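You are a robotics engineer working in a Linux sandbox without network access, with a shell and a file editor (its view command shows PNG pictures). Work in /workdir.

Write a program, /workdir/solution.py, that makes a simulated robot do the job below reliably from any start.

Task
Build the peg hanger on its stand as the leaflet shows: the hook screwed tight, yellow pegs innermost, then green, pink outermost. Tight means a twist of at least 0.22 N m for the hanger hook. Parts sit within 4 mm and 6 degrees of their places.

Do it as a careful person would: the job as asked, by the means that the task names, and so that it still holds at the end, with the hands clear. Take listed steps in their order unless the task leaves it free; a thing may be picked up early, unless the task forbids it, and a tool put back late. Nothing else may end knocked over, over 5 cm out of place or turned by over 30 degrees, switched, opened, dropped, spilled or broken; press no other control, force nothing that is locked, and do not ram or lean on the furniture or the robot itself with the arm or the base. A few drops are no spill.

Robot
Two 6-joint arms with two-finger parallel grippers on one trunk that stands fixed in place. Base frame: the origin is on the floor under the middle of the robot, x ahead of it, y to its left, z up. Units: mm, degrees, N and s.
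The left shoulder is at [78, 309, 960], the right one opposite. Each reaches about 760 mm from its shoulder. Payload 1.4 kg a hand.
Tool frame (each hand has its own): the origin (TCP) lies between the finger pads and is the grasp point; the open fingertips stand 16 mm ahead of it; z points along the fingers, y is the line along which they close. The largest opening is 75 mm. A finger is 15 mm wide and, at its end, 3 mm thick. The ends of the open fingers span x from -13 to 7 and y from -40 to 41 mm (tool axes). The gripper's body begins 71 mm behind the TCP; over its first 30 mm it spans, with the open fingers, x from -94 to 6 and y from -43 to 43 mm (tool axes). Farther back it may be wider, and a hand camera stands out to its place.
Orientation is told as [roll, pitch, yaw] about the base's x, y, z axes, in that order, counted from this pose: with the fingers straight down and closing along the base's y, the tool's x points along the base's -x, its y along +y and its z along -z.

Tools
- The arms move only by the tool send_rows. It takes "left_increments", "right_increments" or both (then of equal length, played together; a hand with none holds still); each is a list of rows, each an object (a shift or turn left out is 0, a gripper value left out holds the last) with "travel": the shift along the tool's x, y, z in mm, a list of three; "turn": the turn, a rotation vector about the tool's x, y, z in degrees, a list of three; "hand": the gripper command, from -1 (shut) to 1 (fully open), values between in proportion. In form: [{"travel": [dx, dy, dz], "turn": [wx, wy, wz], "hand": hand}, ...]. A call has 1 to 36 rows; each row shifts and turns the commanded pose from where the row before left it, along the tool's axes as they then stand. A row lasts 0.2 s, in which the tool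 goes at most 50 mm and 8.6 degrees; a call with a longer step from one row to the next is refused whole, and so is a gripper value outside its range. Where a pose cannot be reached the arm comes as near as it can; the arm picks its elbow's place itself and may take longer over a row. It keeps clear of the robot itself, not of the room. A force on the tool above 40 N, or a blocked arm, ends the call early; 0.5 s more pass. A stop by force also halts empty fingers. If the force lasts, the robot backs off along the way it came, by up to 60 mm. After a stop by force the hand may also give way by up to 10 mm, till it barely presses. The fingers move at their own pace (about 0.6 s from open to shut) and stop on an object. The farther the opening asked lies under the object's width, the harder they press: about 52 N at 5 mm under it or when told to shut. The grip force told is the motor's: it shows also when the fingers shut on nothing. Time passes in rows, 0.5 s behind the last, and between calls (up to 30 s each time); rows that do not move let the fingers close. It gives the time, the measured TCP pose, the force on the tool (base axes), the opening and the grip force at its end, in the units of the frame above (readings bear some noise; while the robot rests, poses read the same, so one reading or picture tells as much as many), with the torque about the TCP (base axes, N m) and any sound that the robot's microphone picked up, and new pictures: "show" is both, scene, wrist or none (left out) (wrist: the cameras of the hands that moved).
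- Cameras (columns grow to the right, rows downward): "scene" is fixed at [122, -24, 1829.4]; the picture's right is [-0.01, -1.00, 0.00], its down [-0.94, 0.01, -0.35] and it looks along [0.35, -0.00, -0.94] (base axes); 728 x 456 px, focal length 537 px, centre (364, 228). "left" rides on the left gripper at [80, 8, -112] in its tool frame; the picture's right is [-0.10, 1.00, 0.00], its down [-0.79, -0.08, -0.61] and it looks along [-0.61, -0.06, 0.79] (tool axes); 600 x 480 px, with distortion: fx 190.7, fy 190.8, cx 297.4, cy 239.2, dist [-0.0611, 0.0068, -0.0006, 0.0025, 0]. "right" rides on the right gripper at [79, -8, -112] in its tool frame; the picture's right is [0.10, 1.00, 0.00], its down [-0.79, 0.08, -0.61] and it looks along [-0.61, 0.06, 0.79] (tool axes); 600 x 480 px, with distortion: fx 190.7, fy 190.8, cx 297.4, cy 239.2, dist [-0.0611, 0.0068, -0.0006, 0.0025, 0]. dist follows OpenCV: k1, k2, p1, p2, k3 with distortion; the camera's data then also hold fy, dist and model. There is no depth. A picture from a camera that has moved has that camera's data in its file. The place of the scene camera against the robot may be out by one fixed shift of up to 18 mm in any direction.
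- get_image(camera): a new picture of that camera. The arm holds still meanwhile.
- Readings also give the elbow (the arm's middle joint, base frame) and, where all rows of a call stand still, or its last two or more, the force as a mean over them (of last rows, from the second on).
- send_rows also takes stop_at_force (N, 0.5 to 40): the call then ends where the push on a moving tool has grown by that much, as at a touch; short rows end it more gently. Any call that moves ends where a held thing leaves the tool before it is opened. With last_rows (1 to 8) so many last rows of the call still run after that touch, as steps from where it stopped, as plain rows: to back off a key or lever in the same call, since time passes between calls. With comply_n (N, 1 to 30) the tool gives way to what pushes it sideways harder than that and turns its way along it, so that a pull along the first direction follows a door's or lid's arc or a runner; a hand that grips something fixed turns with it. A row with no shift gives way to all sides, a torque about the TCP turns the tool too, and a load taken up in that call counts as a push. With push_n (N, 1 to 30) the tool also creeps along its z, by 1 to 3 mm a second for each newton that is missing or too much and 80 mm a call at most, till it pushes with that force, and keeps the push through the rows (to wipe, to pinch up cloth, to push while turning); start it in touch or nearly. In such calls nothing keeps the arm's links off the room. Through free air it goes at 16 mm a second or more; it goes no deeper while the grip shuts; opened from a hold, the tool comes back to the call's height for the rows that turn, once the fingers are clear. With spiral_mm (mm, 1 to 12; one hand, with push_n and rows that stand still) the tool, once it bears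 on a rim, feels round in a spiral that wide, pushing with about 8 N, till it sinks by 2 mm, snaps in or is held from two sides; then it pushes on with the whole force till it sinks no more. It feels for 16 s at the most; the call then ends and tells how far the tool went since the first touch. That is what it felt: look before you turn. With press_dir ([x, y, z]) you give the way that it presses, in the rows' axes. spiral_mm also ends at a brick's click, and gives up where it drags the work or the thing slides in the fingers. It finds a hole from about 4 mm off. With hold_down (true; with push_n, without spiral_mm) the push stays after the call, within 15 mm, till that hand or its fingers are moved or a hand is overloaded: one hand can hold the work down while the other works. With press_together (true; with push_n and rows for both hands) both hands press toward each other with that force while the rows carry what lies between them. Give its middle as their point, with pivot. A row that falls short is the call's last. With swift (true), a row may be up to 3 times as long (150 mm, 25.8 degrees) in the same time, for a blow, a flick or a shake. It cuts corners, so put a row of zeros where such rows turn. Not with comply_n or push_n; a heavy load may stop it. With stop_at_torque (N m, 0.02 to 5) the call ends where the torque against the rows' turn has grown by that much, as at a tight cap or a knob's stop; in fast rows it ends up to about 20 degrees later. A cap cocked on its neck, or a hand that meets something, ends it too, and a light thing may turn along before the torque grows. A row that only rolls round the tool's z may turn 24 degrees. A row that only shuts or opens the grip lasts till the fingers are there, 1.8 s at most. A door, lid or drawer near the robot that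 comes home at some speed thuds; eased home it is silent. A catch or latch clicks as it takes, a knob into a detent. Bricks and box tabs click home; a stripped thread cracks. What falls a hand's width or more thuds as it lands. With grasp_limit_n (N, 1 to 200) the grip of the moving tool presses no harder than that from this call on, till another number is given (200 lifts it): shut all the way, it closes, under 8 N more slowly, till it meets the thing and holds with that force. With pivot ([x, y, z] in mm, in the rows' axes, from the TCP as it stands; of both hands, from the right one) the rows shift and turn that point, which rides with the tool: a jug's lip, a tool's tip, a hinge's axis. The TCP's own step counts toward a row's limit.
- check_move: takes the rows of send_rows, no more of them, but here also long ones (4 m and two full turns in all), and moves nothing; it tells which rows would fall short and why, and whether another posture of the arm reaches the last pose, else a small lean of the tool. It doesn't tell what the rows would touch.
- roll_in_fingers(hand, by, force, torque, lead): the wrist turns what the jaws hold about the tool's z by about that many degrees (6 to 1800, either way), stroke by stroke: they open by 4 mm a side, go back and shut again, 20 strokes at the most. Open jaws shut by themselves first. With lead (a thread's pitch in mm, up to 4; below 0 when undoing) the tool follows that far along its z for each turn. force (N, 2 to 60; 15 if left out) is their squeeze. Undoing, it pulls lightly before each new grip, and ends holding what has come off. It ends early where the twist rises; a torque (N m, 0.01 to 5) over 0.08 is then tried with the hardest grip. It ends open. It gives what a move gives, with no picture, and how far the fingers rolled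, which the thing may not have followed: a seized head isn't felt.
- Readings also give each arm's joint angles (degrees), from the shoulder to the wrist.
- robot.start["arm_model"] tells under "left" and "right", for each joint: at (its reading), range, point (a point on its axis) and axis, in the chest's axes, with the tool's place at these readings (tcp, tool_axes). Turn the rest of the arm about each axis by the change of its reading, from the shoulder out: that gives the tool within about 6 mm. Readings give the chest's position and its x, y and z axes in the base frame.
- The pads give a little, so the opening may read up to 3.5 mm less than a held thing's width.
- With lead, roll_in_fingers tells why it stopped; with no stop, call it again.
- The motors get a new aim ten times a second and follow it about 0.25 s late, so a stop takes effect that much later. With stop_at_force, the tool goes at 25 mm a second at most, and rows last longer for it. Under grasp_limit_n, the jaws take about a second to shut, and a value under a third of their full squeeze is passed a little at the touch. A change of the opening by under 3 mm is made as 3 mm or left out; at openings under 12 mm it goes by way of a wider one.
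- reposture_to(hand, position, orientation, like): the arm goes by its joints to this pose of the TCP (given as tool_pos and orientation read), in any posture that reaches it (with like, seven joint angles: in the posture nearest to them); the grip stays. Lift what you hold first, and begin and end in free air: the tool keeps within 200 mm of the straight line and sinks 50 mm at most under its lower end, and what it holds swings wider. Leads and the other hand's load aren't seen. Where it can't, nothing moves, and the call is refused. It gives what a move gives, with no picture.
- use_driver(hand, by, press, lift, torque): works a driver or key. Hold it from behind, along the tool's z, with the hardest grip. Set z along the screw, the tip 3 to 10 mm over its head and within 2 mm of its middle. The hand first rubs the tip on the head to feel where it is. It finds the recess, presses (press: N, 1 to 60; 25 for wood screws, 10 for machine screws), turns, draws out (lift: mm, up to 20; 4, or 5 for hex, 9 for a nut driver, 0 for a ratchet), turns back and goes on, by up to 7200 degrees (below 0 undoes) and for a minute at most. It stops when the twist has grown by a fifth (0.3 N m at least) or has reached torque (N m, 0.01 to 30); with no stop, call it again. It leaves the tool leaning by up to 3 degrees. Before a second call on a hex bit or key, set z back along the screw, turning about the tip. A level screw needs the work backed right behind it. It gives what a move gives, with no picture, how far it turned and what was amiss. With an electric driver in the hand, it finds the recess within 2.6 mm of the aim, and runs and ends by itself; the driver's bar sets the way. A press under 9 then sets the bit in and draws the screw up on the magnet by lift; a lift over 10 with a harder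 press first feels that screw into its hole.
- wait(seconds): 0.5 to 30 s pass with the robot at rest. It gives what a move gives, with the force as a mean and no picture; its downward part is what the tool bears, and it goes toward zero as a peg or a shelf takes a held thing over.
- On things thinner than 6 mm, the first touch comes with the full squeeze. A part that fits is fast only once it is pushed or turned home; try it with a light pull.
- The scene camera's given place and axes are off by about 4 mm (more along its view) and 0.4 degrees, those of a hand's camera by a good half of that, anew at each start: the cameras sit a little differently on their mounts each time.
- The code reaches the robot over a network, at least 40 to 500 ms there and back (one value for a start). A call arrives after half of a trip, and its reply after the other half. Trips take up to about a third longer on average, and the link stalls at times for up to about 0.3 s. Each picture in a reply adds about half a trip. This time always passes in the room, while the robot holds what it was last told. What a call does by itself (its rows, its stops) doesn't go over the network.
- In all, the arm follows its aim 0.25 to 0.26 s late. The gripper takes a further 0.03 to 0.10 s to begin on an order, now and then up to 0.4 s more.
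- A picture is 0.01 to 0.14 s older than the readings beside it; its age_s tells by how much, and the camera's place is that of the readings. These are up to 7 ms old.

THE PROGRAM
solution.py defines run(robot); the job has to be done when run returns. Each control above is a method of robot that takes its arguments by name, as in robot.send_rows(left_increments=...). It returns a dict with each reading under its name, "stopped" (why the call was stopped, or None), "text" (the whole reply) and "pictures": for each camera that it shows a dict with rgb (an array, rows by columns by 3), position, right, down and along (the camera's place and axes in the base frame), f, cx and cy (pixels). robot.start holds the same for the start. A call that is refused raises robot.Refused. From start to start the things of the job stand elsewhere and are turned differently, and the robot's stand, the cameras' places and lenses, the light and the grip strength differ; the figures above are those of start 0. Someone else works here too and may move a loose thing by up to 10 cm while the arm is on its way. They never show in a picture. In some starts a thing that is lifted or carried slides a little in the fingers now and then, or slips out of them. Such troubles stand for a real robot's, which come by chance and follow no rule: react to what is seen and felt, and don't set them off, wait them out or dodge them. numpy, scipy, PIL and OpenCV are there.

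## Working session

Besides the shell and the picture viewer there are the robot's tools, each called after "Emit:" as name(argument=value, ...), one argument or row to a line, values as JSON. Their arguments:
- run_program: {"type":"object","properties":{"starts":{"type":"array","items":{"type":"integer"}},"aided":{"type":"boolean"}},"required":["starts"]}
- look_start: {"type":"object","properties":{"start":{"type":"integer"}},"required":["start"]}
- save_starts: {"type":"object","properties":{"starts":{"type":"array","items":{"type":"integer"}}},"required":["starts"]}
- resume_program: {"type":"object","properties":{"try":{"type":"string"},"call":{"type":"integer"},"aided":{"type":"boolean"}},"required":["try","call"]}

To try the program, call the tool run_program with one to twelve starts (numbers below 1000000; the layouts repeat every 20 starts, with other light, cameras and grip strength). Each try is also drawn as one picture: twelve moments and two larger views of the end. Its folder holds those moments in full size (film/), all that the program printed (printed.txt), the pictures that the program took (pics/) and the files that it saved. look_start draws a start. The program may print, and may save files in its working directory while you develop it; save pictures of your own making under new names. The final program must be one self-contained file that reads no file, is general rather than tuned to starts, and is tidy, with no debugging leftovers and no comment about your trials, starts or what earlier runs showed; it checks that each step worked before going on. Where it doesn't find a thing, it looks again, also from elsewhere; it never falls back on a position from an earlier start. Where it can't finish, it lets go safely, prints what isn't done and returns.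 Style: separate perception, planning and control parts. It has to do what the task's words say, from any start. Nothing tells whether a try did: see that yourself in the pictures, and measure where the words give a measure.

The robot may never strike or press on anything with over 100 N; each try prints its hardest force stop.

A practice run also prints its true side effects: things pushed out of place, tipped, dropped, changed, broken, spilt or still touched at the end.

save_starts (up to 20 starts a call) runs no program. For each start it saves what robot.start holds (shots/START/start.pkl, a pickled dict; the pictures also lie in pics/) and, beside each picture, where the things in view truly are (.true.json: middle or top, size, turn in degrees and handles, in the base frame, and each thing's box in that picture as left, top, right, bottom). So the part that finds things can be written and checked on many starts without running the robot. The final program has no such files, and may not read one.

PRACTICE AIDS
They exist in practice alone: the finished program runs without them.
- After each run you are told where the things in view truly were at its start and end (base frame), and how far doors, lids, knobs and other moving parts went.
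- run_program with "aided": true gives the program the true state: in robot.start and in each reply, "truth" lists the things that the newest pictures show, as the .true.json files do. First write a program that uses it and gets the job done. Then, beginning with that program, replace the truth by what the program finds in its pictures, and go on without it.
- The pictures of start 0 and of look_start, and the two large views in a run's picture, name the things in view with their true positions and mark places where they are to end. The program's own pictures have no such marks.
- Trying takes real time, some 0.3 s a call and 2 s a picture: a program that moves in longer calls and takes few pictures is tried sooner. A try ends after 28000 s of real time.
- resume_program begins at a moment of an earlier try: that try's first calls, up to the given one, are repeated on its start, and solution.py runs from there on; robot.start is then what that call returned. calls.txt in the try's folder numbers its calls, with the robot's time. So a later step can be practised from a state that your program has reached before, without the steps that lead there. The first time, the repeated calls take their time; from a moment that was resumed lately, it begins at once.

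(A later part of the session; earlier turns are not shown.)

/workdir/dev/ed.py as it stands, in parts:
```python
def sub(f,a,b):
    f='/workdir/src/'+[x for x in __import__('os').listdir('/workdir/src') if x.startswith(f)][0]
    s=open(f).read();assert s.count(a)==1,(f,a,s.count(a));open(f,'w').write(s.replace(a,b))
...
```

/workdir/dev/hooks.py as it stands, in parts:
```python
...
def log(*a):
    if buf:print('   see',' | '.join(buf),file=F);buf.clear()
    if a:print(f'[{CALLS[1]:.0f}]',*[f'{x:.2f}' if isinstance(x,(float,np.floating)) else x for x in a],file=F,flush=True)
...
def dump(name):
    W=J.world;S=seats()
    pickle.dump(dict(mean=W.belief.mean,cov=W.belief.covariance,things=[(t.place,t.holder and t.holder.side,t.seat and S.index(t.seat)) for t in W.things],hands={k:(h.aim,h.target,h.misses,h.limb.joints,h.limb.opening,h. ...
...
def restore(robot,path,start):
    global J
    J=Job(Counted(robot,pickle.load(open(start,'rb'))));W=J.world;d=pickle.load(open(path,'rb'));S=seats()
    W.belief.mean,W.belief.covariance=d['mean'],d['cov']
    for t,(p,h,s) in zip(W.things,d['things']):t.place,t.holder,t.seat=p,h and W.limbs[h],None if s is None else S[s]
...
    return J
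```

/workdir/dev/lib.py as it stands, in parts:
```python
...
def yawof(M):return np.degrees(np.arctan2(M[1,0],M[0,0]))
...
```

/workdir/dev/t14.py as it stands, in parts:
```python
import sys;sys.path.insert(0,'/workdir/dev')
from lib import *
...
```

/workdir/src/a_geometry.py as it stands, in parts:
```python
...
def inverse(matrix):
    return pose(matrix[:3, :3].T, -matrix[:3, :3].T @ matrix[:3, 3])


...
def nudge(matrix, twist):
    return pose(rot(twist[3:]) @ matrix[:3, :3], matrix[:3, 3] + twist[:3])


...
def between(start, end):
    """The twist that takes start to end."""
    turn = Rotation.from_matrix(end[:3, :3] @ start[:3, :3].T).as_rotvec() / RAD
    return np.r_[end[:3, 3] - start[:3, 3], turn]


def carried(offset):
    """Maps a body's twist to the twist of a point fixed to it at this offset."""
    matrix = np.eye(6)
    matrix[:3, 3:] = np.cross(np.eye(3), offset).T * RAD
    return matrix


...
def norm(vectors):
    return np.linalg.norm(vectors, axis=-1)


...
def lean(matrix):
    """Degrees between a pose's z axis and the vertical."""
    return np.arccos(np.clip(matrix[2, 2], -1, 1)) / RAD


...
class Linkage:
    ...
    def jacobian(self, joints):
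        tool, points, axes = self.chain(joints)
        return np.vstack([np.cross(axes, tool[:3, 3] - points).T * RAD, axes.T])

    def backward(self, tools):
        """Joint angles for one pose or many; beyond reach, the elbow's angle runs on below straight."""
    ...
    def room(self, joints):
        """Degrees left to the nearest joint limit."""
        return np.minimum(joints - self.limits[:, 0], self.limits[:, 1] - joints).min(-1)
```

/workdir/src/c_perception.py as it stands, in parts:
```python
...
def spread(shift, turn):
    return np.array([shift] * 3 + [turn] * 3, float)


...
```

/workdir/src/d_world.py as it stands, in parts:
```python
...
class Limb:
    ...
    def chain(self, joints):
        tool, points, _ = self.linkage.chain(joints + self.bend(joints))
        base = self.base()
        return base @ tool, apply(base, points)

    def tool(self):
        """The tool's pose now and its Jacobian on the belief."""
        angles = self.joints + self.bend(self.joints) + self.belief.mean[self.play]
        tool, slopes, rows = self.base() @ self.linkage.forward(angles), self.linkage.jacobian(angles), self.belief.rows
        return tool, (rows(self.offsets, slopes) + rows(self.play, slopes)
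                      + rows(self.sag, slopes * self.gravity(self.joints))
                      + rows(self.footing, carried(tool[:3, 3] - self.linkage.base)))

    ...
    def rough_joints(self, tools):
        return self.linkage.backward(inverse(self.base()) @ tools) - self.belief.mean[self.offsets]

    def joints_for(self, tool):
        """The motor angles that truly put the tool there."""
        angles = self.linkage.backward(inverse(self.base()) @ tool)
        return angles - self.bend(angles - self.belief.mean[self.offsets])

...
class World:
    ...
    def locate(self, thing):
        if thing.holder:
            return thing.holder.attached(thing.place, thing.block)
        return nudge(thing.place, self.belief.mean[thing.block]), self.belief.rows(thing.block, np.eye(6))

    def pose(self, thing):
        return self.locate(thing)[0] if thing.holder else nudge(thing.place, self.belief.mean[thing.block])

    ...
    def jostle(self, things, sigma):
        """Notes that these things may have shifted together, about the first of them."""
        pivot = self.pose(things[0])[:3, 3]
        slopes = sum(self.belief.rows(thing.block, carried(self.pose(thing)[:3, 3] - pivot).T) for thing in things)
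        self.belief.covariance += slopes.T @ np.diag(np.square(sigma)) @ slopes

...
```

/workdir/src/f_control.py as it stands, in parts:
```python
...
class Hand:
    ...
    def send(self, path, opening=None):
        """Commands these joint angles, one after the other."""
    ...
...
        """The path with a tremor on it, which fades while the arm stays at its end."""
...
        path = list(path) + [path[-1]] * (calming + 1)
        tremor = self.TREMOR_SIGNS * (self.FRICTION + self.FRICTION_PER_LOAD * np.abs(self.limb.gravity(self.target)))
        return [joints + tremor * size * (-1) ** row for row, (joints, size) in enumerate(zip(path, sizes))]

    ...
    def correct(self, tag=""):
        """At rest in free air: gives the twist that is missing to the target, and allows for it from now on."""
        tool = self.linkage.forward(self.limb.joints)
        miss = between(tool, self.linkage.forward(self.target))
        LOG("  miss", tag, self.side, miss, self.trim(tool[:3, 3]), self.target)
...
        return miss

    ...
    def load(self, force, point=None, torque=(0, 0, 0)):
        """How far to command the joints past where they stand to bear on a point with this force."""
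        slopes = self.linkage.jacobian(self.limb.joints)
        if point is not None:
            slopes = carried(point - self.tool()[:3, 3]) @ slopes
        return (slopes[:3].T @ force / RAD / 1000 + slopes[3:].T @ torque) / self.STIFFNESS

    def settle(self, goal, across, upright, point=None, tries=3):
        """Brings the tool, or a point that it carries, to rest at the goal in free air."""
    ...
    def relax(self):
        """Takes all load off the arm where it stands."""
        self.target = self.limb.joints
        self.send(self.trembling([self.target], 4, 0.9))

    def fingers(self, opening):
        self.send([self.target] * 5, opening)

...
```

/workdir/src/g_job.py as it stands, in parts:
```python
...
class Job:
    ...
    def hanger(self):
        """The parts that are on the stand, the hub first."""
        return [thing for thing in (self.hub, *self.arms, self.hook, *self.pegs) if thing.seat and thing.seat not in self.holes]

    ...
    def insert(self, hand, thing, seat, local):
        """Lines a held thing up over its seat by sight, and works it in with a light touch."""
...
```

```bash
cd /workdir; cat src/e_planning.py src/f_control.py
```

```text
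# ======================================================================================
# Planning
# ======================================================================================

FULL_OPENING = 75.0
JOINT_MARGIN = 3.5
HOOK_TILTS = (45, 50, 55)


@dataclass(eq=False)
class Grasp:
    """The tool's pose in a part's frame, the part's width there, and how good a hold that is.

    The plain grasps are a thinner set for searches over many places.
    """
    tool: np.ndarray
    width: float
    worth: float
    plain: bool = False

    @property
    def opening(self):
        return min(FULL_OPENING, self.width + (20 if self.width > 30 else 13))


def pinches(point, width, worth, bites, yaws, plain=True, tilts=range(-180, 180, 5)):
    """Grasps that close on a point across the part's z; a bite is how far the tips reach past it."""
    return [Grasp(at(*point, yaw + half) @ pose(rot((180 - tilt) * Y)) @ at(1 + 0.15 * (bite - 4), 0, bite - 16),
                  width, worth + 0.06 * bite, plain and tilt % 10 == 0 and bite == bites[0])
            for yaw, half, tilt, bite in itertools.product(yaws, (0, 180), tilts, bites)]


def part_grasps():
    hub = [grasp for yaw in (0, 90) for x in (-14, 0, 14)
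           for grasp in pinches(rot(yaw * Z) @ (x, 0, 18), 52, 1 - abs(x) / 30, (10,), [yaw], x == 0)]
    hub += pinches((0, 0, STUD_TOP - 9), 9.4, -1, (8,), range(0, 180, 30))
    hub += pinches((0, 0, STUD_TOP - 4), 9.4, -1.5, (4, 7), range(0, 180, 10), tilts=range(54, 72, 2))
    arm = [grasp for x in (-64, -57, -50, -43) for grasp in pinches((x, 0, -4), 19.7, 1, (7, 4, 11), [0], x == -57)]
    arm += pinches((RINGS[0], 0, -4), 29.8, 0.2, (7, 9), [0])
    arm += pinches((RINGS[0], 0, -4), 29.8, -0.1, (7, 9), (-20, -10, 10, 20), tilts=range(-40, 41, 5))
    hook = pinches((0, 0, HOOK_EYE), 44, 1, (12,), [90], tilts=HOOK_TILTS)
    hook += pinches((0, 0, HOOK_EYE - 2), 7.5, 1, (16,), [0], tilts=HOOK_TILTS)
    peg = [grasp for yaw in range(0, 180, 15) for grasp in pinches((0, 0, -3.5), 22.2, 1, (4, 3, 5), [yaw], yaw % 30 == 0)]
    return {HUB: hub, ARM: arm, HOOK: hook, PEG: peg}


GRASPS = part_grasps()


class Obstacles:
    """The table and everything on it, as a cloud of points."""

    def __init__(self, world, bodies=()):
        things = [thing for thing in world.known() if not thing.holder]
        clouds = [apply(world.pose(thing), thing.part.body.cloud) for thing in things]
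        clouds += [apply(place, body.corners) for body, place in bodies]
        self.owners = np.repeat([id(thing) for thing in things] + [0] * len(bodies), [len(cloud) for cloud in clouds])
        self.cloud = np.vstack(clouds)
        self.tree = cKDTree(self.cloud)

    def clearance(self, bodies, horizon=25.0, but=None):
        least = horizon
        for body, place in bodies:
            least = min(least, apply(place, body.corners)[:, 2].min() - TABLE)
            near = np.array(self.tree.query_ball_point(apply(place, body.centre), body.radius + max(least, 0)), int)
            near = near[self.owners[near] != id(but)]
            if len(near):
                least = min(least, body.distance(apply(inverse(place), self.cloud[near])).min())
        return least

    def elbow_room(self, tool, opening, depth, but, least):
        """A score for the space round the gripper there and on its ways in and out."""
        shifts = [0 * Z, 0.6 * way_in(tool)] + [share * way_out(depth, tool) for share in (0.5, 1)]
        bodies = [hand_at(shifted(tool, shift), opening) for shift in shifts]
        fingers = self.clearance([body for hand in bodies for body in hand[:2]], 5, but)
        if fingers < least:
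            return -np.inf
        rest = self.clearance([body for hand in bodies for body in hand[2:]], 15, but)
        return -np.inf if rest < 5 else (fingers - 5) / 3 + (rest - 15) / 15


def hand_at(tool, opening):
    return [(body, tool @ place) for body, place in gripper(opening)]


@functools.cache
def fits(part, grasp):
    """Whether the fingers can shut on the part there, even if a little off, without meeting it elsewhere first."""
    cloud = apply(inverse(grasp.tool), part.body.cloud)
    cloud = np.vstack([cloud + (x, 0, -1.5) for x in both(2.5)])
    gaps = [body.distance(apply(inverse(place), cloud)).min() for body, place in gripper(grasp.width + 2)]
    return min(gaps[:2]) > 0 and min(gaps[2:]) > 3


def way_in(tools):
    """The shift to where an empty hand waits before a grasp and after it: upward and toward the wrist."""
    return 40 * unit(Z - tools[..., :3, 2])


def way_out(depths, tools):
    """The shift that lifts a part straight out of a seat so deep, or off the table."""
    depths = np.asarray(depths, float)[..., None]
    return np.where(depths > 0, (depths + 18) * Z, 1.2 * way_in(tools))


def ease(limb, tools, depths):
    """A score for working at these tool poses; minus infinity where the arm cannot."""
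    scores, tilt = np.full(tools.shape[:-2], -np.inf, np.float32), np.arccos(np.clip(-tools[..., 2, 2], -1, 1)) / RAD
    down = tilt < 85
    low, high = tools[down], tools[down]
    high[:, :3, 3] += way_out(np.broadcast_to(depths, down.shape)[down], low)
    room = np.minimum(*(limb.linkage.room(limb.rough_joints(poses)) for poses in (low, high))) - JOINT_MARGIN
    scores[down] = np.where(room > 0, np.minimum(room, 20) / 25 - np.maximum(tilt[down] - 35, 0) / 40, -np.inf)
    return scores


def lookout(limb, point, heading, tilt):
    """A tool pose at this point and heading, tilted about as asked, that the arm can take."""
    tilts = sorted(range(0, 75, 5), key=lambda other: abs(other - tilt))
    tools = at(*point, heading) @ np.array([pose(rot((180 - other) * Y)) for other in tilts])
    return tools[np.minimum(limb.linkage.room(limb.rough_joints(tools)), 2 * JOINT_MARGIN).argmax()]


@dataclass
class Station:
    """A pose that a part has or may get: on the table, or in a seat."""
    seat: Seat
    pose: np.ndarray
    thing: Thing = None

    @property
    def depth(self):
        return self.seat.depth if self.seat else 0


@dataclass
class Carry:
    """One pick and place: which hand takes which thing how, and where it brings it."""
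    thing: Thing
    limb: Limb
    grasp: Grasp
    goal: Station
    score: float


class Planner:
    LEG_COST, FAIR = 4.5, -3.3

    def __init__(self, world):
        self.world = world

    def stations(self, seat):
        return [Station(seat, self.world.pose(seat.base) @ local) for local in seat.poses]

    def table_stations(self, part, obstacles):
        """Ways to lay the part on free places of the table."""
        grid = np.stack(np.meshgrid(*map(np.arange, *TABLE_AREA, (40, 40)), [TABLE]), -1).reshape(-1, 3)
        stations = []
        for rest, yaw in itertools.product(part.rests[:1], range(0, 360 // part.symmetry, 15)):
            base = at(yaw=yaw) @ rest
            points = apply(base, part.body.core[:25]) + grid[:, None]
            gaps = obstacles.tree.query(points, distance_upper_bound=50)[0].min(1)
            inside = ((points[..., :2] > TABLE_AREA[0] + 20) & (points[..., :2] < TABLE_AREA[1] - 150)).all((1, 2))
            stations += [Station(None, shifted(base, spot)) for spot in grid[(gaps > 40) & inside]]
        return stations

    def plan(self, things, seat, stopovers=(), grip=None):
        """The first carry on the best way to bring one of the things to the seat, or None."""
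        part, obstacles, goals = things[0].part, Obstacles(self.world), self.stations(seat)
        best = self.search(obstacles, things, goals, [], [] if grip else GRASPS[part], grip)
        if best is None or best.score < self.FAIR:
            stops = [station for other in stopovers for station in self.stations(other)]
            plain = [grasp for grasp in GRASPS[part] if grasp.plain]
            other = self.search(obstacles, things, goals, stops or self.table_stations(part, obstacles), plain, grip)
            best = max(filter(None, (best, other)), key=lambda carry: carry.score, default=None)
        return best

    def search(self, obstacles, things, goals, stops, grasps, grip):
        """Finds the best chain of carries; the room for the gripper is checked only along chains that look best."""
        starts = [Station(thing.seat, self.world.pose(thing), thing) for thing in things]
        stations, grasps, part = starts + goals + stops, grasps + [grip] * bool(grip), things[0].part
        tools = np.array([station.pose for station in stations])[:, None] @ np.array([grasp.tool for grasp in grasps])
        depths = np.array([station.depth for station in stations])[:, None]
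        holds = list(itertools.product(self.world.limbs.values(), grasps))
        scores = np.hstack([ease(limb, tools, depths) for limb in self.world.limbs.values()])
        if grip:
            held = np.array([grasp is grip and limb is things[0].holder for limb, grasp in holds])
            scores[0], scores[:, [grasp is grip for _, grasp in holds] & ~held] = np.where(held, 0, -np.inf), -np.inf
        usable = np.flatnonzero(np.isfinite(scores).sum(0) > 1)
        scores, holds = scores[:, usable], [holds[index] for index in usable]
        worths = np.array([grasp.worth - self.LEG_COST for _, grasp in holds], np.float32)
        best, checked = None, {(0, hold) for hold in range(len(holds)) if grip}
        for trial in range(900 if holds else 0):
            hope, chain = best_chain(scores, worths, len(starts), len(goals), 4 if stops else 1)
            if hope <= (best.score + 0.003 * trial if best else -np.inf):
                break
            for index, hold in set(chain) - checked:
                station, grasp = stations[index], holds[hold][1]
                tool = station.pose @ grasp.tool
                if grasp is not grip and not fits(part, grasp):
                    scores[:, hold] = -np.inf
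                    break
                room = obstacles.elbow_room(tool, grasp.opening, station.depth, station.thing,
                                            -3 if grasp is grip and not station.seat else 1.2)
                scores[index, hold] += room
                if index >= len(starts) + len(goals) and room < -0.5:
                    scores[index] -= 0.1
                checked.add((index, hold))
            score = sum(scores[index, hold] + worths[hold] / 2 for index, hold in chain)
            if score > (best.score if best else -np.inf):
                best = Carry(stations[chain[0][0]].thing, *holds[chain[0][1]], stations[chain[1][0]], score)
        return best

    def route(self, limb, target, opening=None):
        """Joint waypoints from where the arm is to the target that keep clear of everything."""
        held = self.world.held_by(limb)
        other = next(other for other in self.world.limbs.values() if other is not limb)
        obstacles, start = Obstacles(self.world, other.bodies()), limb.joints

        def clearance(joints):
            bodies = limb.bodies(joints, opening)
            if held:
                bodies.append((held.part.body, limb.chain(joints)[0] @ self.world.grip(held)))
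            return obstacles.clearance(bodies)

        ends = [(limb.chain(joints)[0][:3, 3], clearance(joints)) for joints in (start, target)]

        def shortfall(waypoints, enough):
            worst = 0
            for joints in RANDOM.permutation(spaced(limb.linkage, [start] + waypoints, 10, 5)):
                position = limb.linkage.forward(joints + limb.bend(joints))[:3, 3]
                wanted = min([22] + [gap - 3 + 0.25 * norm(position - end) for end, gap in ends])
                worst = max(worst, wanted - clearance(joints))
                if worst >= enough:
                    break
            return worst

        best, least = None, np.inf
        for waypoints in self.detours(limb, start, target):
            short = shortfall(waypoints, least)
            if short < least:
                best, least = waypoints, short
            if least <= 0:
                break
        return best if least < 12 else None

    @staticmethod
    def detours(limb, start, target):
        """Ways from start to target: straight, then ever higher and nearer to the arm's base."""
        linkage = limb.linkage

        def over(joints, rise, back):
            tool = linkage.forward(joints)
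            inward = unit((linkage.base - tool[:3, 3]) * (1, 1, 0))
            for more in (0, 30, 60, 100):
                tip = rot(0.2 * more * np.cross(Z, inward))
                via = linkage.backward(pose(tip @ tool[:3, :3], tool[:3, 3] + rise * Z + (back + more / 3) * inward))
                if linkage.room(via) > 2:
                    break
            return np.clip(via, linkage.limits[:, 0] + 2, linkage.limits[:, 1] - 2)

        yield [target]
        for rise, back in ((30, 0), (70, 0), (30, 80), (110, 0), (70, 80), (160, 40), (20, 160), (110, 160)):
            first, last = over(start, rise, back), over(target, rise, back)
            yield from ([first, target], [last, target], [first, last, target])
            if back:
                yield [over(start, rise, 0), first, last, over(target, rise, 0), target]


def spaced(linkage, waypoints, step, turn):
    """Joint angles along the waypoints, so close that the tool moves about a step or a turn between them."""
    path = []
    for start, end in zip(waypoints, waypoints[1:]):
        twists = np.array([linkage.jacobian(start + share * (end - start)) @ (end - start) for share in (0, 0.5, 1)])
        count = int(max(norm(twists[:, :3]).max() / step, norm(twists[:, 3:]).max() / turn)) + 1
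        path += list(np.linspace(start, end, count + 1)[1:])
    return path


def best_chain(scores, worths, starts, goals, legs):
    """The best score, and its pairs of station and hold, on the way from a start to a goal in so many legs at most.

    The rows of scores are the starts, then the goals, then stops on the way; its columns are the holds.
    """
    value, arrivals, departures = np.full(len(scores), -np.inf, np.float32), [], []
    for _ in range(legs):
        value[:starts], value[starts:starts + goals] = -np.inf, 0
        arriving = scores + value[:, None]
        leaving = scores + (arriving.max(0) + worths)
        value = leaving.max(1)
        arrivals.insert(0, arriving)
        departures.insert(0, leaving)
    station, chain = value[:starts].argmax(), []
    for arriving, leaving in zip(arrivals, departures):
        hold = leaving[station].argmax()
        chain.append((station, hold))
        station = arriving[:, hold].argmax()
        chain.append((station, hold))
        if station < starts + goals:
            break
    return value[:starts].max(), chain


# ======================================================================================
# Control
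# ======================================================================================

class Setback(Exception):
    """A step did not work; the job looks again and tries anew."""


class Hand:
    """Drives one soft arm.  Its joints stick, so fine moves carry a small tremor that dies away."""
    STIFFNESS = np.array([80, 80, 80, 10, 10, 10]) * RAD
    FRICTION = np.array([0.25, 0.2, 0.25, 0.42, 0.55, 0.38])
    FRICTION_PER_LOAD = np.array([0, 0.09, 0.06, 0.25, 0.2, 0])
    TREMOR_SIGNS = np.array([1, 1, -1, -1, -1, 1])

    def __init__(self, robot, world, side):
        self.robot, self.world, self.side = robot, world, side
        self.limb = world.limbs[side]
        self.linkage = self.limb.linkage
        self.aim, self.target = told_pose(robot.start, side), self.limb.joints
        self.reply, self.refuge, self.misses = robot.start, None, np.zeros((0, 6))

    def take(self, reply):
        self.reply = reply
        NOTE(self, reply)
        for side, limb in self.world.limbs.items():
            limb.note(limb.linkage.backward(told_pose(reply, side)))
            limb.opening = reply[side + "_gripper_width"]
        if reply["stopped"]:
            self.aim, self.target = told_pose(reply, self.side), self.limb.joints
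            raise Setback(reply["stopped"])
        if "out of reach" in reply["text"]:
            self.anchor()
            raise Setback("the arm fell short")

    def anchor(self):
        """Makes the robot's commanded pose known: the rows only add to it."""
        self.aim, self.target = told_pose(self.reply, self.side), self.limb.joints
        self.take(self.robot.reposture_to(hand=self.side, position=self.reply[self.side + "_tool_pos"],
                                          orientation=self.reply[self.side + "_orientation"],
                                          like=self.reply[self.side + "_joint angles"]))

    def send(self, path, opening=None):
        """Commands these joint angles, one after the other."""
        rows = []
        for joints in path:
            limits = self.linkage.limits
            goal = self.linkage.forward(np.clip(joints, limits[:, 0] + (1, 1, -3, 1, 1, 1), limits[:, 1] - 1))
            goal = shifted(goal, self.trim(goal[:3, 3]))
            start, twist = self.aim, between(self.aim, goal)
            count = int(max(norm(twist[:3]) / 48, norm(twist[3:]) / 8.3)) + 1
            for share in np.arange(1, count + 1) / count:
                ahead = nudge(start, share * twist)
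                step = between(np.eye(4), inverse(self.aim) @ ahead)
                rows.append({"travel": step[:3].tolist(), "turn": step[3:].tolist()})
                self.aim = ahead
        if opening is not None:
            rows[0]["hand"] = 2 * opening / FULL_OPENING - 1
        for first in range(0, len(rows), 36):
            self.take(self.robot.send_rows(**{self.side + "_increments": rows[first:first + 36]}))

    def trembling(self, path, calming=10, strength=1.6):
        """The path with a tremor on it, which fades while the arm stays at its end."""
        sizes = np.r_[np.full(len(path), strength), np.linspace(strength, 0.55, calming), 0]
        path = list(path) + [path[-1]] * (calming + 1)
        tremor = self.TREMOR_SIGNS * (self.FRICTION + self.FRICTION_PER_LOAD * np.abs(self.limb.gravity(self.target)))
        return [joints + tremor * size * (-1) ** row for row, (joints, size) in enumerate(zip(path, sizes))]

    def tool(self):
        return self.limb.tool()[0]

    def sweep(self, waypoints, opening=None):
        """A quick move through free air that ends slowly."""
        path = spaced(self.linkage, [self.target] + waypoints, 30, 7)
        quick, slow = path[:-1], spaced(self.linkage, ([self.target] + path)[-2:], 6, 2)
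        self.target = waypoints[-1]
        self.send(quick + self.trembling(slow, 7), opening)
        miss = self.correct("sweep")
        if norm(miss[:3]) > 15 or norm(miss[3:]) > 3:
            self.misses = self.misses[:-1]
            self.anchor()
            raise Setback("the arm did not get there")

    def correct(self, tag=""):
        """At rest in free air: gives the twist that is missing to the target, and allows for it from now on."""
        tool = self.linkage.forward(self.limb.joints)
        miss = between(tool, self.linkage.forward(self.target))
        LOG("  miss", tag, self.side, miss, self.trim(tool[:3, 3]), self.target)
        self.misses = np.vstack([self.misses, np.r_[tool[:3, 3], 0.3 * np.clip(miss[:3], -5, 5)]])
        return miss

    def trim(self, position):
        """The shift of the command that makes up for the misses noted so far, most for those nearby."""
        nearness = 0.25 + 0.75 * np.exp(-0.5 * (norm(self.misses[:, :3] - position) / 90) ** 2)
        return np.clip(nearness @ self.misses[:, 3:], -9, 9)

    def line(self, goal, step):
        start = self.limb.chain(self.target)[0]
        twist = between(start, goal)
        count = int(max(norm(twist[:3]), 2 * norm(twist[3:])) / step) + 1
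        return [self.limb.joints_for(nudge(start, twist * (row + 1) / count)) for row in range(count)]

    def glide(self, goal, step=4.0, force=0.0, calming=10):
        """A slow straight move, which may end pressing down with a force."""
        path = self.line(goal, step)
        if self.linkage.room(path[-1]) < min(-1, self.linkage.room(self.target) - 1):
            raise Setback("the arm does not reach that far")
        self.target = path[-1]
        self.send(self.trembling(path + [self.target + self.load(-force * Z)] * bool(force), calming))

    def load(self, force, point=None, torque=(0, 0, 0)):
        """How far to command the joints past where they stand to bear on a point with this force."""
        slopes = self.linkage.jacobian(self.limb.joints)
        if point is not None:
            slopes = carried(point - self.tool()[:3, 3]) @ slopes
        return (slopes[:3].T @ force / RAD / 1000 + slopes[3:].T @ torque) / self.STIFFNESS

    def settle(self, goal, across, upright, point=None, tries=3):
        """Brings the tool, or a point that it carries, to rest at the goal in free air."""
        point = goal[:3, 3] if point is None else point
        for _ in range(tries):
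            self.glide(goal, 8)
            miss = carried(point - goal[:3, 3]) @ self.correct("settle")
            if norm(miss[:2]) < across and abs(miss[2]) < upright:
                return

    def withdraw(self):
        """Goes straight back to where the hand was last in free air."""
        self.glide(self.limb.chain(self.refuge)[0], 7, calming=3)
        self.refuge = None

    def relax(self):
        """Takes all load off the arm where it stands."""
        self.target = self.limb.joints
        self.send(self.trembling([self.target], 4, 0.9))

    def fingers(self, opening):
        self.send([self.target] * 5, opening)

    def view(self):
        return self.world.view(self.side, self.robot.get_image(camera=self.side)["pictures"][self.side])


def LOG(*arguments):
    pass


def NOTE(*arguments):
    pass
```

```bash
cd /workdir; cat src/g_job.py; cat dev/hooks.py dev/lib.py dev/ed.py
```

```text
# ======================================================================================
# The job
# ======================================================================================

PARKED = np.array([-55.0, 5, 95, 80, 90, 0])
QUARTERS, ALL_ROUND = range(0, 360, 90), range(0, 360, 15)
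# Where a hand goes to look, told for the left one: x, y, z, heading and tilt.
FIRST_LOOKOUTS = ((370, 250, 960, 0, 35), (450, 330, 930, -50, 30), (400, 110, 910, -15, 40))
MORE_LOOKOUTS = ((560, 300, 930, -10, 40), (520, 170, 1000, -20, 15), (430, 30, 1000, -45, 10), (430, 420, 930, 25, 30))


class GiveUp(Exception):
    """The job cannot be finished."""


def peg_seat(base, x, y, z):
    return Seat(base, [at(x, y, z + PEG_HEAD, yaw) for yaw in ALL_ROUND], PEG_LENGTH - PEG_HEAD, -PEG_LENGTH * Z)


class Job:
    def __init__(self, robot):
        self.robot, self.world = robot, World(robot.start)
        self.planner = Planner(self.world)
        self.hands = {side: Hand(robot, self.world, side) for side in self.world.limbs}
        new = self.world.new
        self.leaflet, self.rack, self.stand = new(LEAFLET, "white"), new(RACK, "wood"), new(STAND, "wood", loose=False)
        self.hub, self.hook, self.rails = new(HUB, "white"), new(HOOK, "white"), new(RAILS, "wood")
        self.arms = [new(ARM, "blue") for _ in range(4)]
        self.pegs = [new(PEG, colour) for colour in PEG_COLOURS for _ in range(4)]
        self.holes = [peg_seat(self.rack, x, y, RACK_TOP) for x, y in RACK_HOLES]
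        self.tenon = Seat(self.stand, [at(z=POST_TOP, yaw=yaw) for yaw in QUARTERS], TENON_TOP - POST_TOP, np.zeros(3))
        self.sockets = [Seat(self.hub, [at(yaw=yaw) @ at(SOCKET - TONGUE, 0, HUB_TOP + ARM_THICK)],
                             -TONGUE_END - ARM_THICK, np.array([TONGUE, 0, TONGUE_END])) for yaw in QUARTERS]
        self.stud = Seat(self.hub, [at(z=STUD_TOP - 1, yaw=yaw) for yaw in ALL_ROUND], 1, np.zeros(3))
        self.rings = {colour: [peg_seat(arm, x, 0, 0) for arm in self.arms] for colour, x in zip(PEG_COLOURS, RINGS)}

    # ---- The leaflet's steps

    def build(self):
        self.persist(self.survey)
        DUMP("survey")
        self.mount([self.hub], [self.tenon])
        DUMP("hub")
        self.mount(self.arms, self.sockets)
        DUMP("arms")
        for colour in PEG_COLOURS:
            self.mount([peg for peg in self.pegs if peg.colour == colour], self.rings[colour], self.holes)
            DUMP(colour)

    def persist(self, step, *arguments):
        """Does a step, and after a setback gets clear and does it anew."""
        for attempt in range(6):
            try:
                if attempt:
                    self.recover()
                return step(*arguments)
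            except (Setback, self.robot.Refused) as setback:
                print("Setback:", setback)
                LOG("SETBACK", setback)
        raise GiveUp

    def mount(self, things, seats, spare=()):
        """Fills the seats, first those that the others would bar the way to."""
        world = self.world
        supply = np.mean([world.pose(thing)[:3, 3] for thing in things if thing.place is not None], axis=0)
        spots = {seat: apply(world.pose(seat.base), seat.poses[0][:3, 3]) for seat in seats}
        order = sorted(seats, key=lambda seat: -spots[seat][0] - 0.3 * norm(spots[seat] - supply))
        if seats is self.sockets:
            order = [seats[(seats.index(far) + across) % 4] for far in order[:2] for across in (0, 2)]
        for index, seat in enumerate(order):
            free = [thing for thing in things if thing.seat not in order[:index]]
            self.persist(self.fill, seat, free, [*order[index + 1:], *spare] if spare else [])

    def fill(self, seat, things, stopovers):
        """Brings one of the things to the seat, by way of other places where no single grasp will do."""
        world = self.world
        for _ in range(5):
            if world.occupant(seat):
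                return
            carry = None
            if not any(thing.holder for thing in things):
                self.find(things)
                carry = self.plan([thing for thing in things if thing.place is not None], seat, stopovers)
                self.pick(carry)
            thing = next(thing for thing in things if thing.holder)
            if not carry or not self.still_possible(carry):
                carry = self.plan([thing], seat, stopovers, Grasp(inverse(world.grip(thing)), thing.holder.opening + 1, 1.3))
            self.place(carry)
        raise Setback("the part does not get to its place")

    def plan(self, things, seat, stopovers, grip=None):
        carry = self.planner.plan(things, seat, [other for other in stopovers if not self.world.occupant(other)], grip)
        if carry is None:
            raise Setback(f"no way to bring the {things[0]} to its place")
        LOG("PLAN", carry.thing, carry.limb.side, carry.score, carry.grasp.width, self.world.pose(carry.thing)[:3, 3], carry.goal.pose[:3, 3], carry.goal.seat is seat, (carry.goal.pose @ carry.grasp.tool)[:3, 2])
        return carry

    def still_possible(self, carry):
        """Whether the thing sits in the fingers about as planned."""
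        grip = self.world.grip(carry.thing)
        slip = between(carry.grasp.tool, inverse(grip))
        LOG("grip", slip)
        return norm(slip[:3]) < 4 and norm(slip[3:]) < 5 and np.isfinite(
            ease(carry.limb, (carry.goal.pose @ inverse(grip))[None], carry.goal.depth)[0])

    def recover(self):
        """Lets go of nothing that is held, but gets both hands into free air."""
        for hand in self.hands.values():
            held = self.world.held_by(hand.limb)
            if held and hand.limb.opening < 3:
                held.place = held.holder = held = None
            if hand.refuge is not None:
                if not held:
                    hand.fingers(min(FULL_OPENING, max(hand.limb.opening + 10, 30)))
                hand.withdraw()

    # ---- Looking

    def search(self, view, fallen=False):
        """Hunts a picture for all things whose place is unknown."""
        world = self.world
        for thing in (self.leaflet, self.rack, self.stand):
            world.discover(view, [thing], thing.part.rests)
        for things, rest in (([self.hub], at()), ([self.hook], at()), (self.arms, ON_RAILS)):
            world.discover(view, things, [rest])
            if fallen:
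                world.discover(view, things, things[0].part.rests)
        if self.rack.place is not None:
            world.read_holes(view, self.holes, self.pegs)
        for colour in PEG_COLOURS if fallen else ():
            world.discover(view, [peg for peg in self.pegs if peg.colour == colour], PEG.rests)

    def overview(self):
        for hand in self.hands.values():
            self.park(hand)
        return self.world.view("scene", self.robot.get_image(camera="scene")["pictures"]["scene"])

    def tour(self, lookouts):
        """Hand pictures from these places, in which all that is known is measured."""
        world = self.world
        for side, sign in (("right", -1), ("left", 1)):
            hand = self.hands[side]
            for x, y, z, heading, tilt in lookouts:
                self.go(hand, lookout(hand.limb, (x, sign * y, z), sign * heading, tilt), FULL_OPENING)
                view = hand.view()
                for thing in sorted(world.known(), key=lambda thing: (thing is not self.stand, thing.part is PEG)):
                    if norm(world.pose(thing)[:3, 3] - view.told[:3, 3]) < 480 or thing is self.stand:
                        world.measure(view, thing)
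                yield view
                SHOW(view, world.known())

    def survey(self):
        world = self.world
        for hand in self.hands.values():
            hand.anchor()
            hand.sweep([PARKED])
        self.search(self.overview())
        for view in self.tour(FIRST_LOOKOUTS):
            self.search(view)
        self.find([self.stand, self.rack, self.hub, self.hook, *self.arms, *self.pegs])
        self.study_stand(self.hands["left"])
        arms = [arm for arm in self.arms if arm.place is not None]
        middle = np.mean([world.pose(arm)[:3, 3] for arm in arms], axis=0)
        world.put(self.rails, pose(world.pose(arms[0])[:3, :3], (*middle[:2], TABLE)), RESTING, world.locate(arms[0]))

    def study_stand(self, hand):
        for index, heading in enumerate((-20, -55)):
            self.go(hand, lookout(hand.limb, self.world.pose(self.stand)[:3, 3] + (TENON_TOP + 35) * Z, heading, 35), FULL_OPENING)
            view = hand.view()
            if not self.world.measure(view, self.stand):
                raise Setback("the stand is not where it seemed")
            if not index:
                self.world.square_up(view, self.stand)
            SHOW(view, [self.stand])
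            LOG("STAND", self.world.pose(self.stand)[:3, 3], yawof(self.world.pose(self.stand)))

    def find(self, things):
        """Looks for those things whose place is unknown, from above and then with each hand."""
        if all(thing.place is not None for thing in things):
            return
        LOG("FIND", [str(thing) for thing in things if thing.place is None])
        for view in itertools.chain([self.overview()], self.tour(MORE_LOOKOUTS), self.tour(FIRST_LOOKOUTS)):
            self.search(view, fallen=True)
            SHOW(view, self.world.known())
            if all(thing.place is not None for thing in things):
                return
        raise Setback(f"the {next(thing for thing in things if thing.place is None)} is nowhere to be seen")

    def look(self, hand, *things):
        """Takes a hand's picture and measures the stand, these things and the held one."""
        self.latest, held = hand.view(), self.world.held_by(hand.limb)
        things = dict.fromkeys(thing for thing in (self.stand, *things, held) if thing and thing.place is not None)
        seen = {thing: self.world.measure(self.latest, thing) for thing in things}
        SHOW(self.latest, things)
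        return seen

    def lose(self, thing, why):
        """Forgets where a thing was, hunts the latest picture for it, and breaks off the step."""
        thing.place = thing.seat = thing.holder = None
        self.search(self.latest)
        raise Setback(f"the {thing} {why}")

    def nearby(self, thing, count=2):
        place = self.world.pose(thing)[:3, 3]
        others = [other for other in self.world.known(thing, self.leaflet, self.rails) if not other.holder]
        return sorted(others, key=lambda other: norm(self.world.pose(other)[:3, 3] - place))[:count]

    def hanger(self):
        """The parts that are on the stand, the hub first."""
        return [thing for thing in (self.hub, *self.arms, self.hook, *self.pegs) if thing.seat and thing.seat not in self.holes]

    # ---- Moving

    def go(self, hand, tool, opening=None):
        for other in self.hands.values():
            if other is not hand:
                self.park(other)
        self.travel(hand, hand.limb.joints_for(tool), opening)

    def travel(self, hand, joints, opening=None):
        waypoints = self.planner.route(hand.limb, joints, opening)
        if waypoints is None:
            raise Setback("no clear way")
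        hand.sweep(waypoints, opening)

    def park(self, hand):
        if np.abs(hand.target - PARKED).max() > 3:
            self.travel(hand, PARKED)

    def pick(self, carry):
        world, hand, thing, grasp = self.world, self.hands[carry.limb.side], carry.thing, carry.grasp
        planned, seat = world.pose(thing) @ grasp.tool, thing.seat
        away = way_out(seat.depth if seat else 0, planned)
        self.go(hand, shifted(planned, way_in(planned) * (1 if thing.part in (PEG, ARM) else 1.4)), grasp.opening)
        hand.refuge = hand.target
        for attempt in range(4):
            seen = self.look(hand, *self.nearby(thing), thing)[thing]
            if not seen and not attempt:
                self.lose(thing, "is not where it was")
            goal = world.pose(thing) @ grasp.tool
            moved, miss = between(planned, goal), between(hand.tool(), goal)
            LOG("pick", miss, moved)
            if seen is False or norm(moved[:3]) > 8 or norm(moved[3:]) > 8:
                raise Setback(f"the {thing} has moved")
            if norm(miss[:2]) < 1.8 + 0.3 * attempt and abs(miss[2]) < 1.3 + 0.3 * attempt:
                break
            hand.settle(goal, 1.8, 1.5)
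        hand.fingers(0)
        LOG("shut", hand.limb.opening, grasp.width)
        if not -4 < hand.limb.opening - grasp.width < 2.5:
            raise Setback(f"the fingers missed the {thing}")
        place, jacobian = world.locate(thing)
        tool = hand.tool()
        centred = shifted(place, tool[:3, 1] * (tool[:3, 1] @ (tool[:3, 3] - (place @ grasp.tool)[:3, 3])))
        world.put(thing, centred, spread(1.2, 2), (place, jacobian), hand.limb)
        hand.refuge = hand.limb.joints_for(shifted(hand.tool(), away))
        hand.withdraw()
        self.check_grip(hand, thing)

    def check_grip(self, hand, thing, *others):
        seen = self.look(hand, *others)[thing]
        if hand.limb.opening < 3 or seen is False:
            raise Setback(f"the {thing} is not in the fingers as it should be")

    def place(self, carry):
        world, hand, thing, seat = self.world, self.hands[carry.limb.side], carry.thing, carry.goal.seat
        if seat:
            local = min(seat.poses, key=lambda local: norm(between(world.pose(seat.base) @ local, carry.goal.pose)))
            self.insert(hand, thing, seat, local)
        else:
            self.set_down(hand, thing, carry.goal.pose)
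        hand.relax()
        hand.fingers(carry.grasp.opening)
        place, jacobian = world.locate(thing)
        world.put(thing, place, spread(1.2, 2), (place, jacobian))
        thing.seat = seat
        if thing in self.hanger():
            world.jostle(self.hanger(), (0.3, 0.3, 0.2, 1.5, 1.5, 1))
        hand.refuge = hand.limb.joints_for(shifted(hand.tool(), way_in(hand.tool()) * (1 if thing.part in (PEG, ARM) else 1.4)))
        hand.withdraw()
        if self.look(hand, seat and seat.base, thing)[thing] is False:
            self.lose(thing, "did not stay where it was put")
        if seat:
            LOG("PLACED", thing, between(world.pose(seat.base) @ local, world.pose(thing)), apply(world.pose(thing), seat.tip) - apply(world.pose(seat.base) @ local, seat.tip), lean(world.pose(thing)))
        else:
            LOG("LAID", thing, between(carry.goal.pose, world.pose(thing)))

    def set_down(self, hand, thing, goal):
        tool = goal @ inverse(self.world.grip(thing))
        self.go(hand, shifted(tool, 0.7 * way_out(0, tool)))
        hand.refuge = hand.target
        self.check_grip(hand, thing)
        hand.glide(shifted(goal, -2 * Z) @ inverse(self.world.grip(thing)), 4, 1)

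    def insert(self, hand, thing, seat, local):
        """Lines a held thing up over its seat by sight, and works it in with a light touch."""
        world = self.world

        def lined_up(rise, aside=np.zeros(3), yaw=0):
            return world.pose(seat.base) @ pose(position=rise * Z + aside) @ local @ shifted(at(yaw=yaw), seat.tip) @ at(*-seat.tip)

        def tool_for(*offset):
            return lined_up(*offset) @ inverse(world.grip(thing))

        def tip_miss():
            return apply(inverse(lined_up(0)) @ world.pose(thing), seat.tip) - seat.tip

        def hover(slack):
            for attempt in range(4):
                hand.settle(tool_for(seat.depth + 8), slack, 3.5, apply(lined_up(seat.depth + 8), seat.tip), 2)
                self.check_grip(hand, thing, seat.base)
                LOG("hover", tip_miss(), between(lined_up(0), world.pose(thing))[3:])
                if norm(tip_miss()[:2]) < slack + 0.3 * attempt:
                    return

        def sink(rise, stride, patience):
            """Goes down until the tip is no higher than this; where it is held up, tries a little aside."""
            for stall in range(patience):
                aside, yaw = next(probes) if stall or rise else (np.zeros(3), 0)
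                before = np.inf
                while tip_miss()[2] < before - 2:
                    before = tip_miss()[2]
                    hand.glide(tool_for(max(rise, before - stride), aside, yaw), stride / 6, 1 + stall / 2, 5)
                    self.look(hand, seat.base)
                    LOG("sink", stall, tip_miss(), between(lined_up(0), world.pose(thing))[3:])
                    if tip_miss()[2] < rise + 2.5:
                        return True
            return False

        probes = ((rot(137 * n * Z) @ X * 0.6 * np.sqrt(n), (0, 0, 2, -2)[n % 4] * (1 + n // 4)) for n in itertools.count())
        self.go(hand, tool_for(seat.depth + 18))
        hand.refuge = hand.target
        self.check_grip(hand, thing, seat.base)
        for _ in range(5):
            hover(2.5 if thing.part is PEG else 1.5)
            if sink(seat.depth - 6, 16, 2):
                probes = ((rot(137 * n * Z) @ X * 0.6 * np.sqrt(n), 0) for n in itertools.count())
                if sink(0, 14 + seat.depth / 5, 6):
                    return
                break
        raise Setback(f"the {thing} does not go in")


def SHOW(*arguments):
    pass


def DUMP(*arguments):
    pass
"""development logging"""
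import lib,time,pickle,traceback
from lib import *
T0=time.time();F=open('log.txt','w');J=None;N=[0];buf=[];CALLS=[0,0.]
def log(*a):
    if buf:print('   see',' | '.join(buf),file=F);buf.clear()
    if a:print(f'[{CALLS[1]:.0f}]',*[f'{x:.2f}' if isinstance(x,(float,np.floating)) else x for x in a],file=F,flush=True)
def trace(view,thing,fit,place,expected):
    if fit:d=between(place,fit.pose);s=d+fit.pull;buf.append(f'{thing.part.name} {fit.quality:.2f}/{fit.seen:.1f} {norm(d[:3]):.1f} X{s@np.linalg.solve(expected+fit.covariance,s):.0f}')
    else:buf.append(thing.part.name+' -')
def show(view,things):
    W=J.world;N[0]+=1;buf.insert(0,f'#{N[0]}');log()
    things=[t for t in things if t.place is not None];view.pose=W.camera(view)[0]
    pickle.dump(dict(camera=view.camera,jpg=cv2.imencode('.png',view.image.astype(np.uint8))[1],pose=view.pose,told=view.told,focal=view.focal,middle=view.middle,dist=view.distortion,things=[(t.part.name,t.colour,W.pose(t),bool(t.holder),t in things) for t in W.known()],tools={k:(l.tool()[0],l.opening) for k,l in W.limbs.items()}),open(f'v{N[0]:03d}.pkl','wb'))
KNOWN=("time","left_","right_","chest","left joints allow","right joints allow")
def note(hand,reply):
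    CALLS[1]=reply['time']
    extra=[l for l in reply['text'].splitlines() if not l.startswith(KNOWN)]
    if extra and not all(l.startswith(('Done','Moved','done')) for l in extra):
        if extra!=note.last:log('TEXT',hand.side,extra)
        note.last=extra
note.last=None
def seats():return [J.tenon,J.stud]+J.holes+J.sockets+sum(J.rings.values(),[])
def dump(name):
    W=J.world;S=seats()
    pickle.dump(dict(mean=W.belief.mean,cov=W.belief.covariance,things=[(t.place,t.holder and t.holder.side,t.seat and S.index(t.seat)) for t in W.things],hands={k:(h.aim,h.target,h.misses,h.limb.joints,h.limb.opening,h.refuge) for k,h in J.hands.items()}),open(name+'.pkl','wb'));log('DUMP',name,'call',J.robot.calls,'real',round(time.time()-T0),'cpu',round(time.process_time()))
lib.LOG=log;lib.TRACE=trace;lib.SHOW=show;lib.NOTE=note;lib.DUMP=dump
class Counted:
    def __init__(s,robot,start):s.robot,s.start,s.calls,s.Refused=robot,start,0,robot.Refused
    def __getattr__(s,k):
        s.calls+=1;return getattr(s.robot,k)
def job(robot):
    global J
    pickle.dump(dict(robot.start),open('start.pkl','wb'))
    J=Job(Counted(robot,robot.start));return J
def restore(robot,path,start):
    global J
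    J=Job(Counted(robot,pickle.load(open(start,'rb'))));W=J.world;d=pickle.load(open(path,'rb'));S=seats()
    W.belief.mean,W.belief.covariance=d['mean'],d['cov']
    for t,(p,h,s) in zip(W.things,d['things']):t.place,t.holder,t.seat=p,h and W.limbs[h],None if s is None else S[s]
    for k,h in J.hands.items():h.aim,h.target,h.misses,h.limb.joints,h.limb.opening,h.refuge=d['hands'][k];h.reply=robot.start
    return J
"""loads the source pieces into one namespace"""
import glob,sys,pickle,time
for _f in sorted(glob.glob('/workdir/src/[a-z]_*.py')):
    exec(compile(open(_f).read(),_f,'exec'),globals())
np.set_printoptions(suppress=True,linewidth=200,precision=2)
def overlay(view,items,sc=2,crop=None,screens=()):
    im=cv2.resize(view.image.astype(np.uint8),None,fx=sc,fy=sc,interpolation=cv2.INTER_CUBIC)
    for it in items:
        part,M=it[:2];col=it[2] if len(it)>2 else (255,0,0)
        pts=Matcher(view,part,'blue',[s for s in screens if not(s[0] is part.body and np.allclose(s[1],M,atol=12))]).features(M).points
        for p in view.project(apply(M,pts)):cv2.circle(im,tuple(np.round(((p+.5)*sc-.5)*16).astype(int)),11,col,-1,cv2.LINE_AA,4)
    if view.camera!='scene':im=im[::-1,::-1]
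    if crop:im=im[crop[1]*sc:crop[3]*sc,crop[0]*sc:crop[2]*sc]
    return np.ascontiguousarray(im)
def tile(ims,cols,out):
    from PIL import Image
    h=max(i.shape[0] for i in ims);w=max(i.shape[1] for i in ims);W=np.zeros((h*((len(ims)+cols-1)//cols),w*cols,3),np.uint8)
    for i,m in enumerate(ims):W[i//cols*h:i//cols*h+m.shape[0],i%cols*w:i%cols*w+m.shape[1]]=m
    Image.fromarray(W).save(out)
def yawof(M):return np.degrees(np.arctan2(M[1,0],M[0,0]))
PARTS={p.name:p for p in(STAND,HUB,ARM,HOOK,PEG,RACK,RAILS,LEAFLET)}
def loadview(f):
    d=pickle.load(open(f,'rb'));P=d['pose']
    if 'jpg' in d:d['rgb']=cv2.imdecode(d['jpg'],1)
    v=View(d['camera'],dict(rgb=d['rgb'],f=d['focal'][0],fy=d['focal'][1],cx=d['middle'][0]+.5,cy=d['middle'][1]+.5,dist=d['dist'],right=P[:3,0],down=P[:3,1],along=P[:3,2],position=P[:3,3]))
    return v,d
def screens_of(d,skip):
    s=[(PARTS[n].body,M,-.15) for i,(n,c,M,h,u) in enumerate(d['things']) if i!=skip]
    for k,(t,o) in d['tools'].items():s+=[(b,m,1.5 if k==d['camera'] else 6) for b,m in hand_at(t,o)[:3 if k==d['camera'] else 4]]
    return s
def matcher_of(v,d,i):
    name,col=d['things'][i][:2]
    return Matcher(v,PARTS[name],col,screens_of(d,i),[(PARTS[n].body,M,2) for k,(n,c,M,h,u) in enumerate(d['things']) if k!=i and c==col])
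def sub(f,a,b):
    f='/workdir/src/'+[x for x in __import__('os').listdir('/workdir/src') if x.startswith(f)][0]
    s=open(f).read();assert s.count(a)==1,(f,a,s.count(a));open(f,'w').write(s.replace(a,b))
def between_(f,a,b,new):
    f='/workdir/src/'+[x for x in __import__('os').listdir('/workdir/src') if x.startswith(f)][0]
    s=open(f).read();assert s.count(a)==1,(f,a,s.count(a));i=s.index(a);j=s.index(b,i+1) if b else len(s);open(f,'w').write(s[:i]+new+s[j:])
```

```bash
cd /workdir; cp runs/020_start20/n7.pkl dev/s20_n7.pkl; tail -5 runs/020_start20/calls.txt | cut -c1-200; cat > solution.py <<'EOF'
import sys;sys.path.insert(0,'/workdir/dev')
import hooks
from hooks import *
def heading(T):return np.degrees(np.arctan2(-T[0,1],T[1,1]))
def run(robot):
    J=restore(robot,'/workdir/dev/s20_n7.pkl','/workdir/dev/s20_start.pkl');W=J.world;H=J.hands['left'];hook=J.hook
    def rel():
        R=inverse(W.pose(J.hub))@W.pose(hook);return R[:3,3],round(yawof(R),1),round(lean(W.pose(hook)),1),'hub',W.pose(J.hub)[:3,3],round(yawof(W.pose(J.hub)),1),round(lean(W.pose(J.hub)),1)
    def look():
        W.jostle(J.hanger(),(.1,.1,.1,.7,.7,1));J.look(H,*J.arms,J.hub,hook)
    def wrench():
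        S=carried(W.pose(hook)[:3,3]-H.tool()[:3,3])@H.linkage.jacobian(H.limb.joints);S[:3]/=RAD*1000
        return np.linalg.solve(S.T,(H.linkage.backward(H.aim)-H.limb.joints)*H.STIFFNESS)
    def swing(angle,step,force,end=None,stop=None):
        T=H.limb.chain(H.target)[0];c=W.pose(hook)[:3,3];n=int(abs(angle)/step)+1
        def orbit(a):return at(*c,a)@at(*-c)
        tw=between(orbit(angle)@T,end) if end is not None else np.zeros(6)
        path=[H.limb.joints_for(nudge(orbit(angle*k/n)@T,tw*min(1,2*k/n))) for k in range(1,n+1)];H.target=path[-1]
        path=[q+H.load(-force*Z) for q in path]
        if stop:H.send(path,stop_at_torque=stop)
        else:H.send(H.trembling(path,7))
    try:
        for n in range(8,24):
            H.relax();H.fingers(75);p,j=W.locate(hook);W.put(hook,p,spread(1,1.5),(p,j));hook.seat=J.stud
            look();log('free',*rel())
            up=pose(at(yaw=yawof(W.pose(hook)))[:3,:3],W.pose(hook)[:3,3])
            g=min([g for g in GRASPS[HOOK] if (up@g.tool)[2,0]<0 and abs((up@g.tool)[2,2]+.643)<.02],key=lambda g:abs(heading(up@g.tool)-10)+1000*(H.linkage.room(H.limb.rough_joints(up@g.tool))<0))
            goal=up@g.tool;swing(heading(goal)-heading(H.tool()),6,0,goal);H.correct();look()
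            goal=pose(up[:3,:3],W.pose(hook)[:3,3])@g.tool
            if norm(between(H.tool(),goal)[:3])>2:H.settle(goal,1.5,2)
            log('grasp',g.width,heading(goal),between(H.tool(),goal))
            H.fingers(0);p,j=W.locate(hook);W.put(hook,p,spread(1,1.5),(p,j),H.limb);log('width',H.limb.opening)
            dump(f'g{n}')
            try:swing(-80-heading(H.tool()),3,2,stop=0.15)
            except Setback as e:
                log('STOP',e,H.reply['text']);look();log('at',heading(H.tool()),*rel());dump('stop');break
            look();log('turned',*rel(),H.reply['left_torque'],H.reply['left_ft_force'],wrench())
        for k in range(30):
            swing(-1.5,1,0);w=wrench();log('creep',heading(H.tool()),heading(H.limb.chain(H.target)[0]),H.limb.opening,H.reply['left_torque'],H.reply['left_ft_force'],w)
            if k%5==4:look();log(*rel());dump(f'c{k}')
            if w[5]<-1.3 or H.linkage.room(H.target)<1:break
    except Exception:log(traceback.format_exc())
EOF
cd dev; python - <<'EOF'
from ed import *
sub('f_','def send(self, path, opening=None):','def send(self, path, opening=None, **options):')
sub('f_','rows[first:first + 36]}))','rows[first:first + 36]}, **options))')
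EOF
```

```text
281 693.8 s send_rows
282 697.0 s send_rows
283 699.0 s send_rows
284 705.9 s send_rows
285 706.0 s get_image
```

Emit:
resume_program(
  try="020_start20",
  call=285,
)

```text
start 20: the program ran to its end; ended at 1191 s after 176 calls; force stops 0; side effects: sock hook is still touched; picture: runs/021_start20/film.png
truly, at the start (base frame, mm): hanger hub middle [551.0, 158.0, 765.0], turned -94.0 degrees; hanger arm middle [414.0, 295.0, 761.0], turned -74.0 degrees; hanger arm middle [462.0, 308.0, 761.0], turned -74.0 degrees; hanger arm middle [510.0, 322.0, 761.0], turned -74.0 degrees; hanger arm middle [558.0, 336.0, 761.0], turned -74.0 degrees; hanging peg middle [510.0, -369.0, 797.0], turned -90.0 degrees; hanging peg middle [460.0, -231.0, 797.0], turned -90.0 degrees; hanging peg middle [460.0, -369.0, 797.0], turned -90.0 degrees; hanging peg middle [560.0, -369.0, 797.0], turned -90.0 degrees; hanging peg middle [460.0, -323.0, 797.0], turned -90.0 degrees; hanging peg middle [510.0, -277.0, 797.0], turned -90.0 degrees; hanging peg middle [560.0, -231.0, 797.0], turned -90.0 degrees; hanging peg middle [510.0, -231.0, 797.0], turned -90.0 degrees; hanging peg middle [560.0, -277.0, 797.0], turned -90.0 degrees; hanging peg middle [560.0, -323.0, 797.0], turned -90.0 degrees; hanging peg middle [460.0, -277.0, 797.0], turned -90.0 degrees
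truly, at the end (base frame, mm): hanger hub middle [535.0, 0.0, 851.0], turned -131.0 degrees; hanger arm middle [594.0, 65.0, 848.0], turned 47.0 degrees; hanger arm middle [469.0, 58.0, 847.0], turned 139.0 degrees; hanger arm middle [600.0, -59.0, 849.0], turned -43.0 degrees; hanger arm middle [476.0, -66.0, 848.0], turned -131.0 degrees; hanging peg middle [510.0, -369.0, 797.0], turned -90.0 degrees; hanging peg middle [460.0, -231.0, 797.0], turned -90.0 degrees; hanging peg middle [460.0, -369.0, 797.0], turned -90.0 degrees; hanging peg middle [560.0, -369.0, 797.0], turned -90.0 degrees; hanging peg middle [460.0, -323.0, 797.0], turned -90.0 degrees; hanging peg middle [510.0, -277.0, 797.0], turned -90.0 degrees; hanging peg middle [560.0, -231.0, 797.0], turned -90.0 degrees; hanging peg middle [510.0, -231.0, 797.0], turned -90.0 degrees; hanging peg middle [560.0, -277.0, 797.0], turned -90.0 degrees; hanging peg middle [560.0, -323.0, 797.0], turned -90.0 degrees; hanging peg middle [460.0, -277.0, 797.0], turned -90.0 degrees
```

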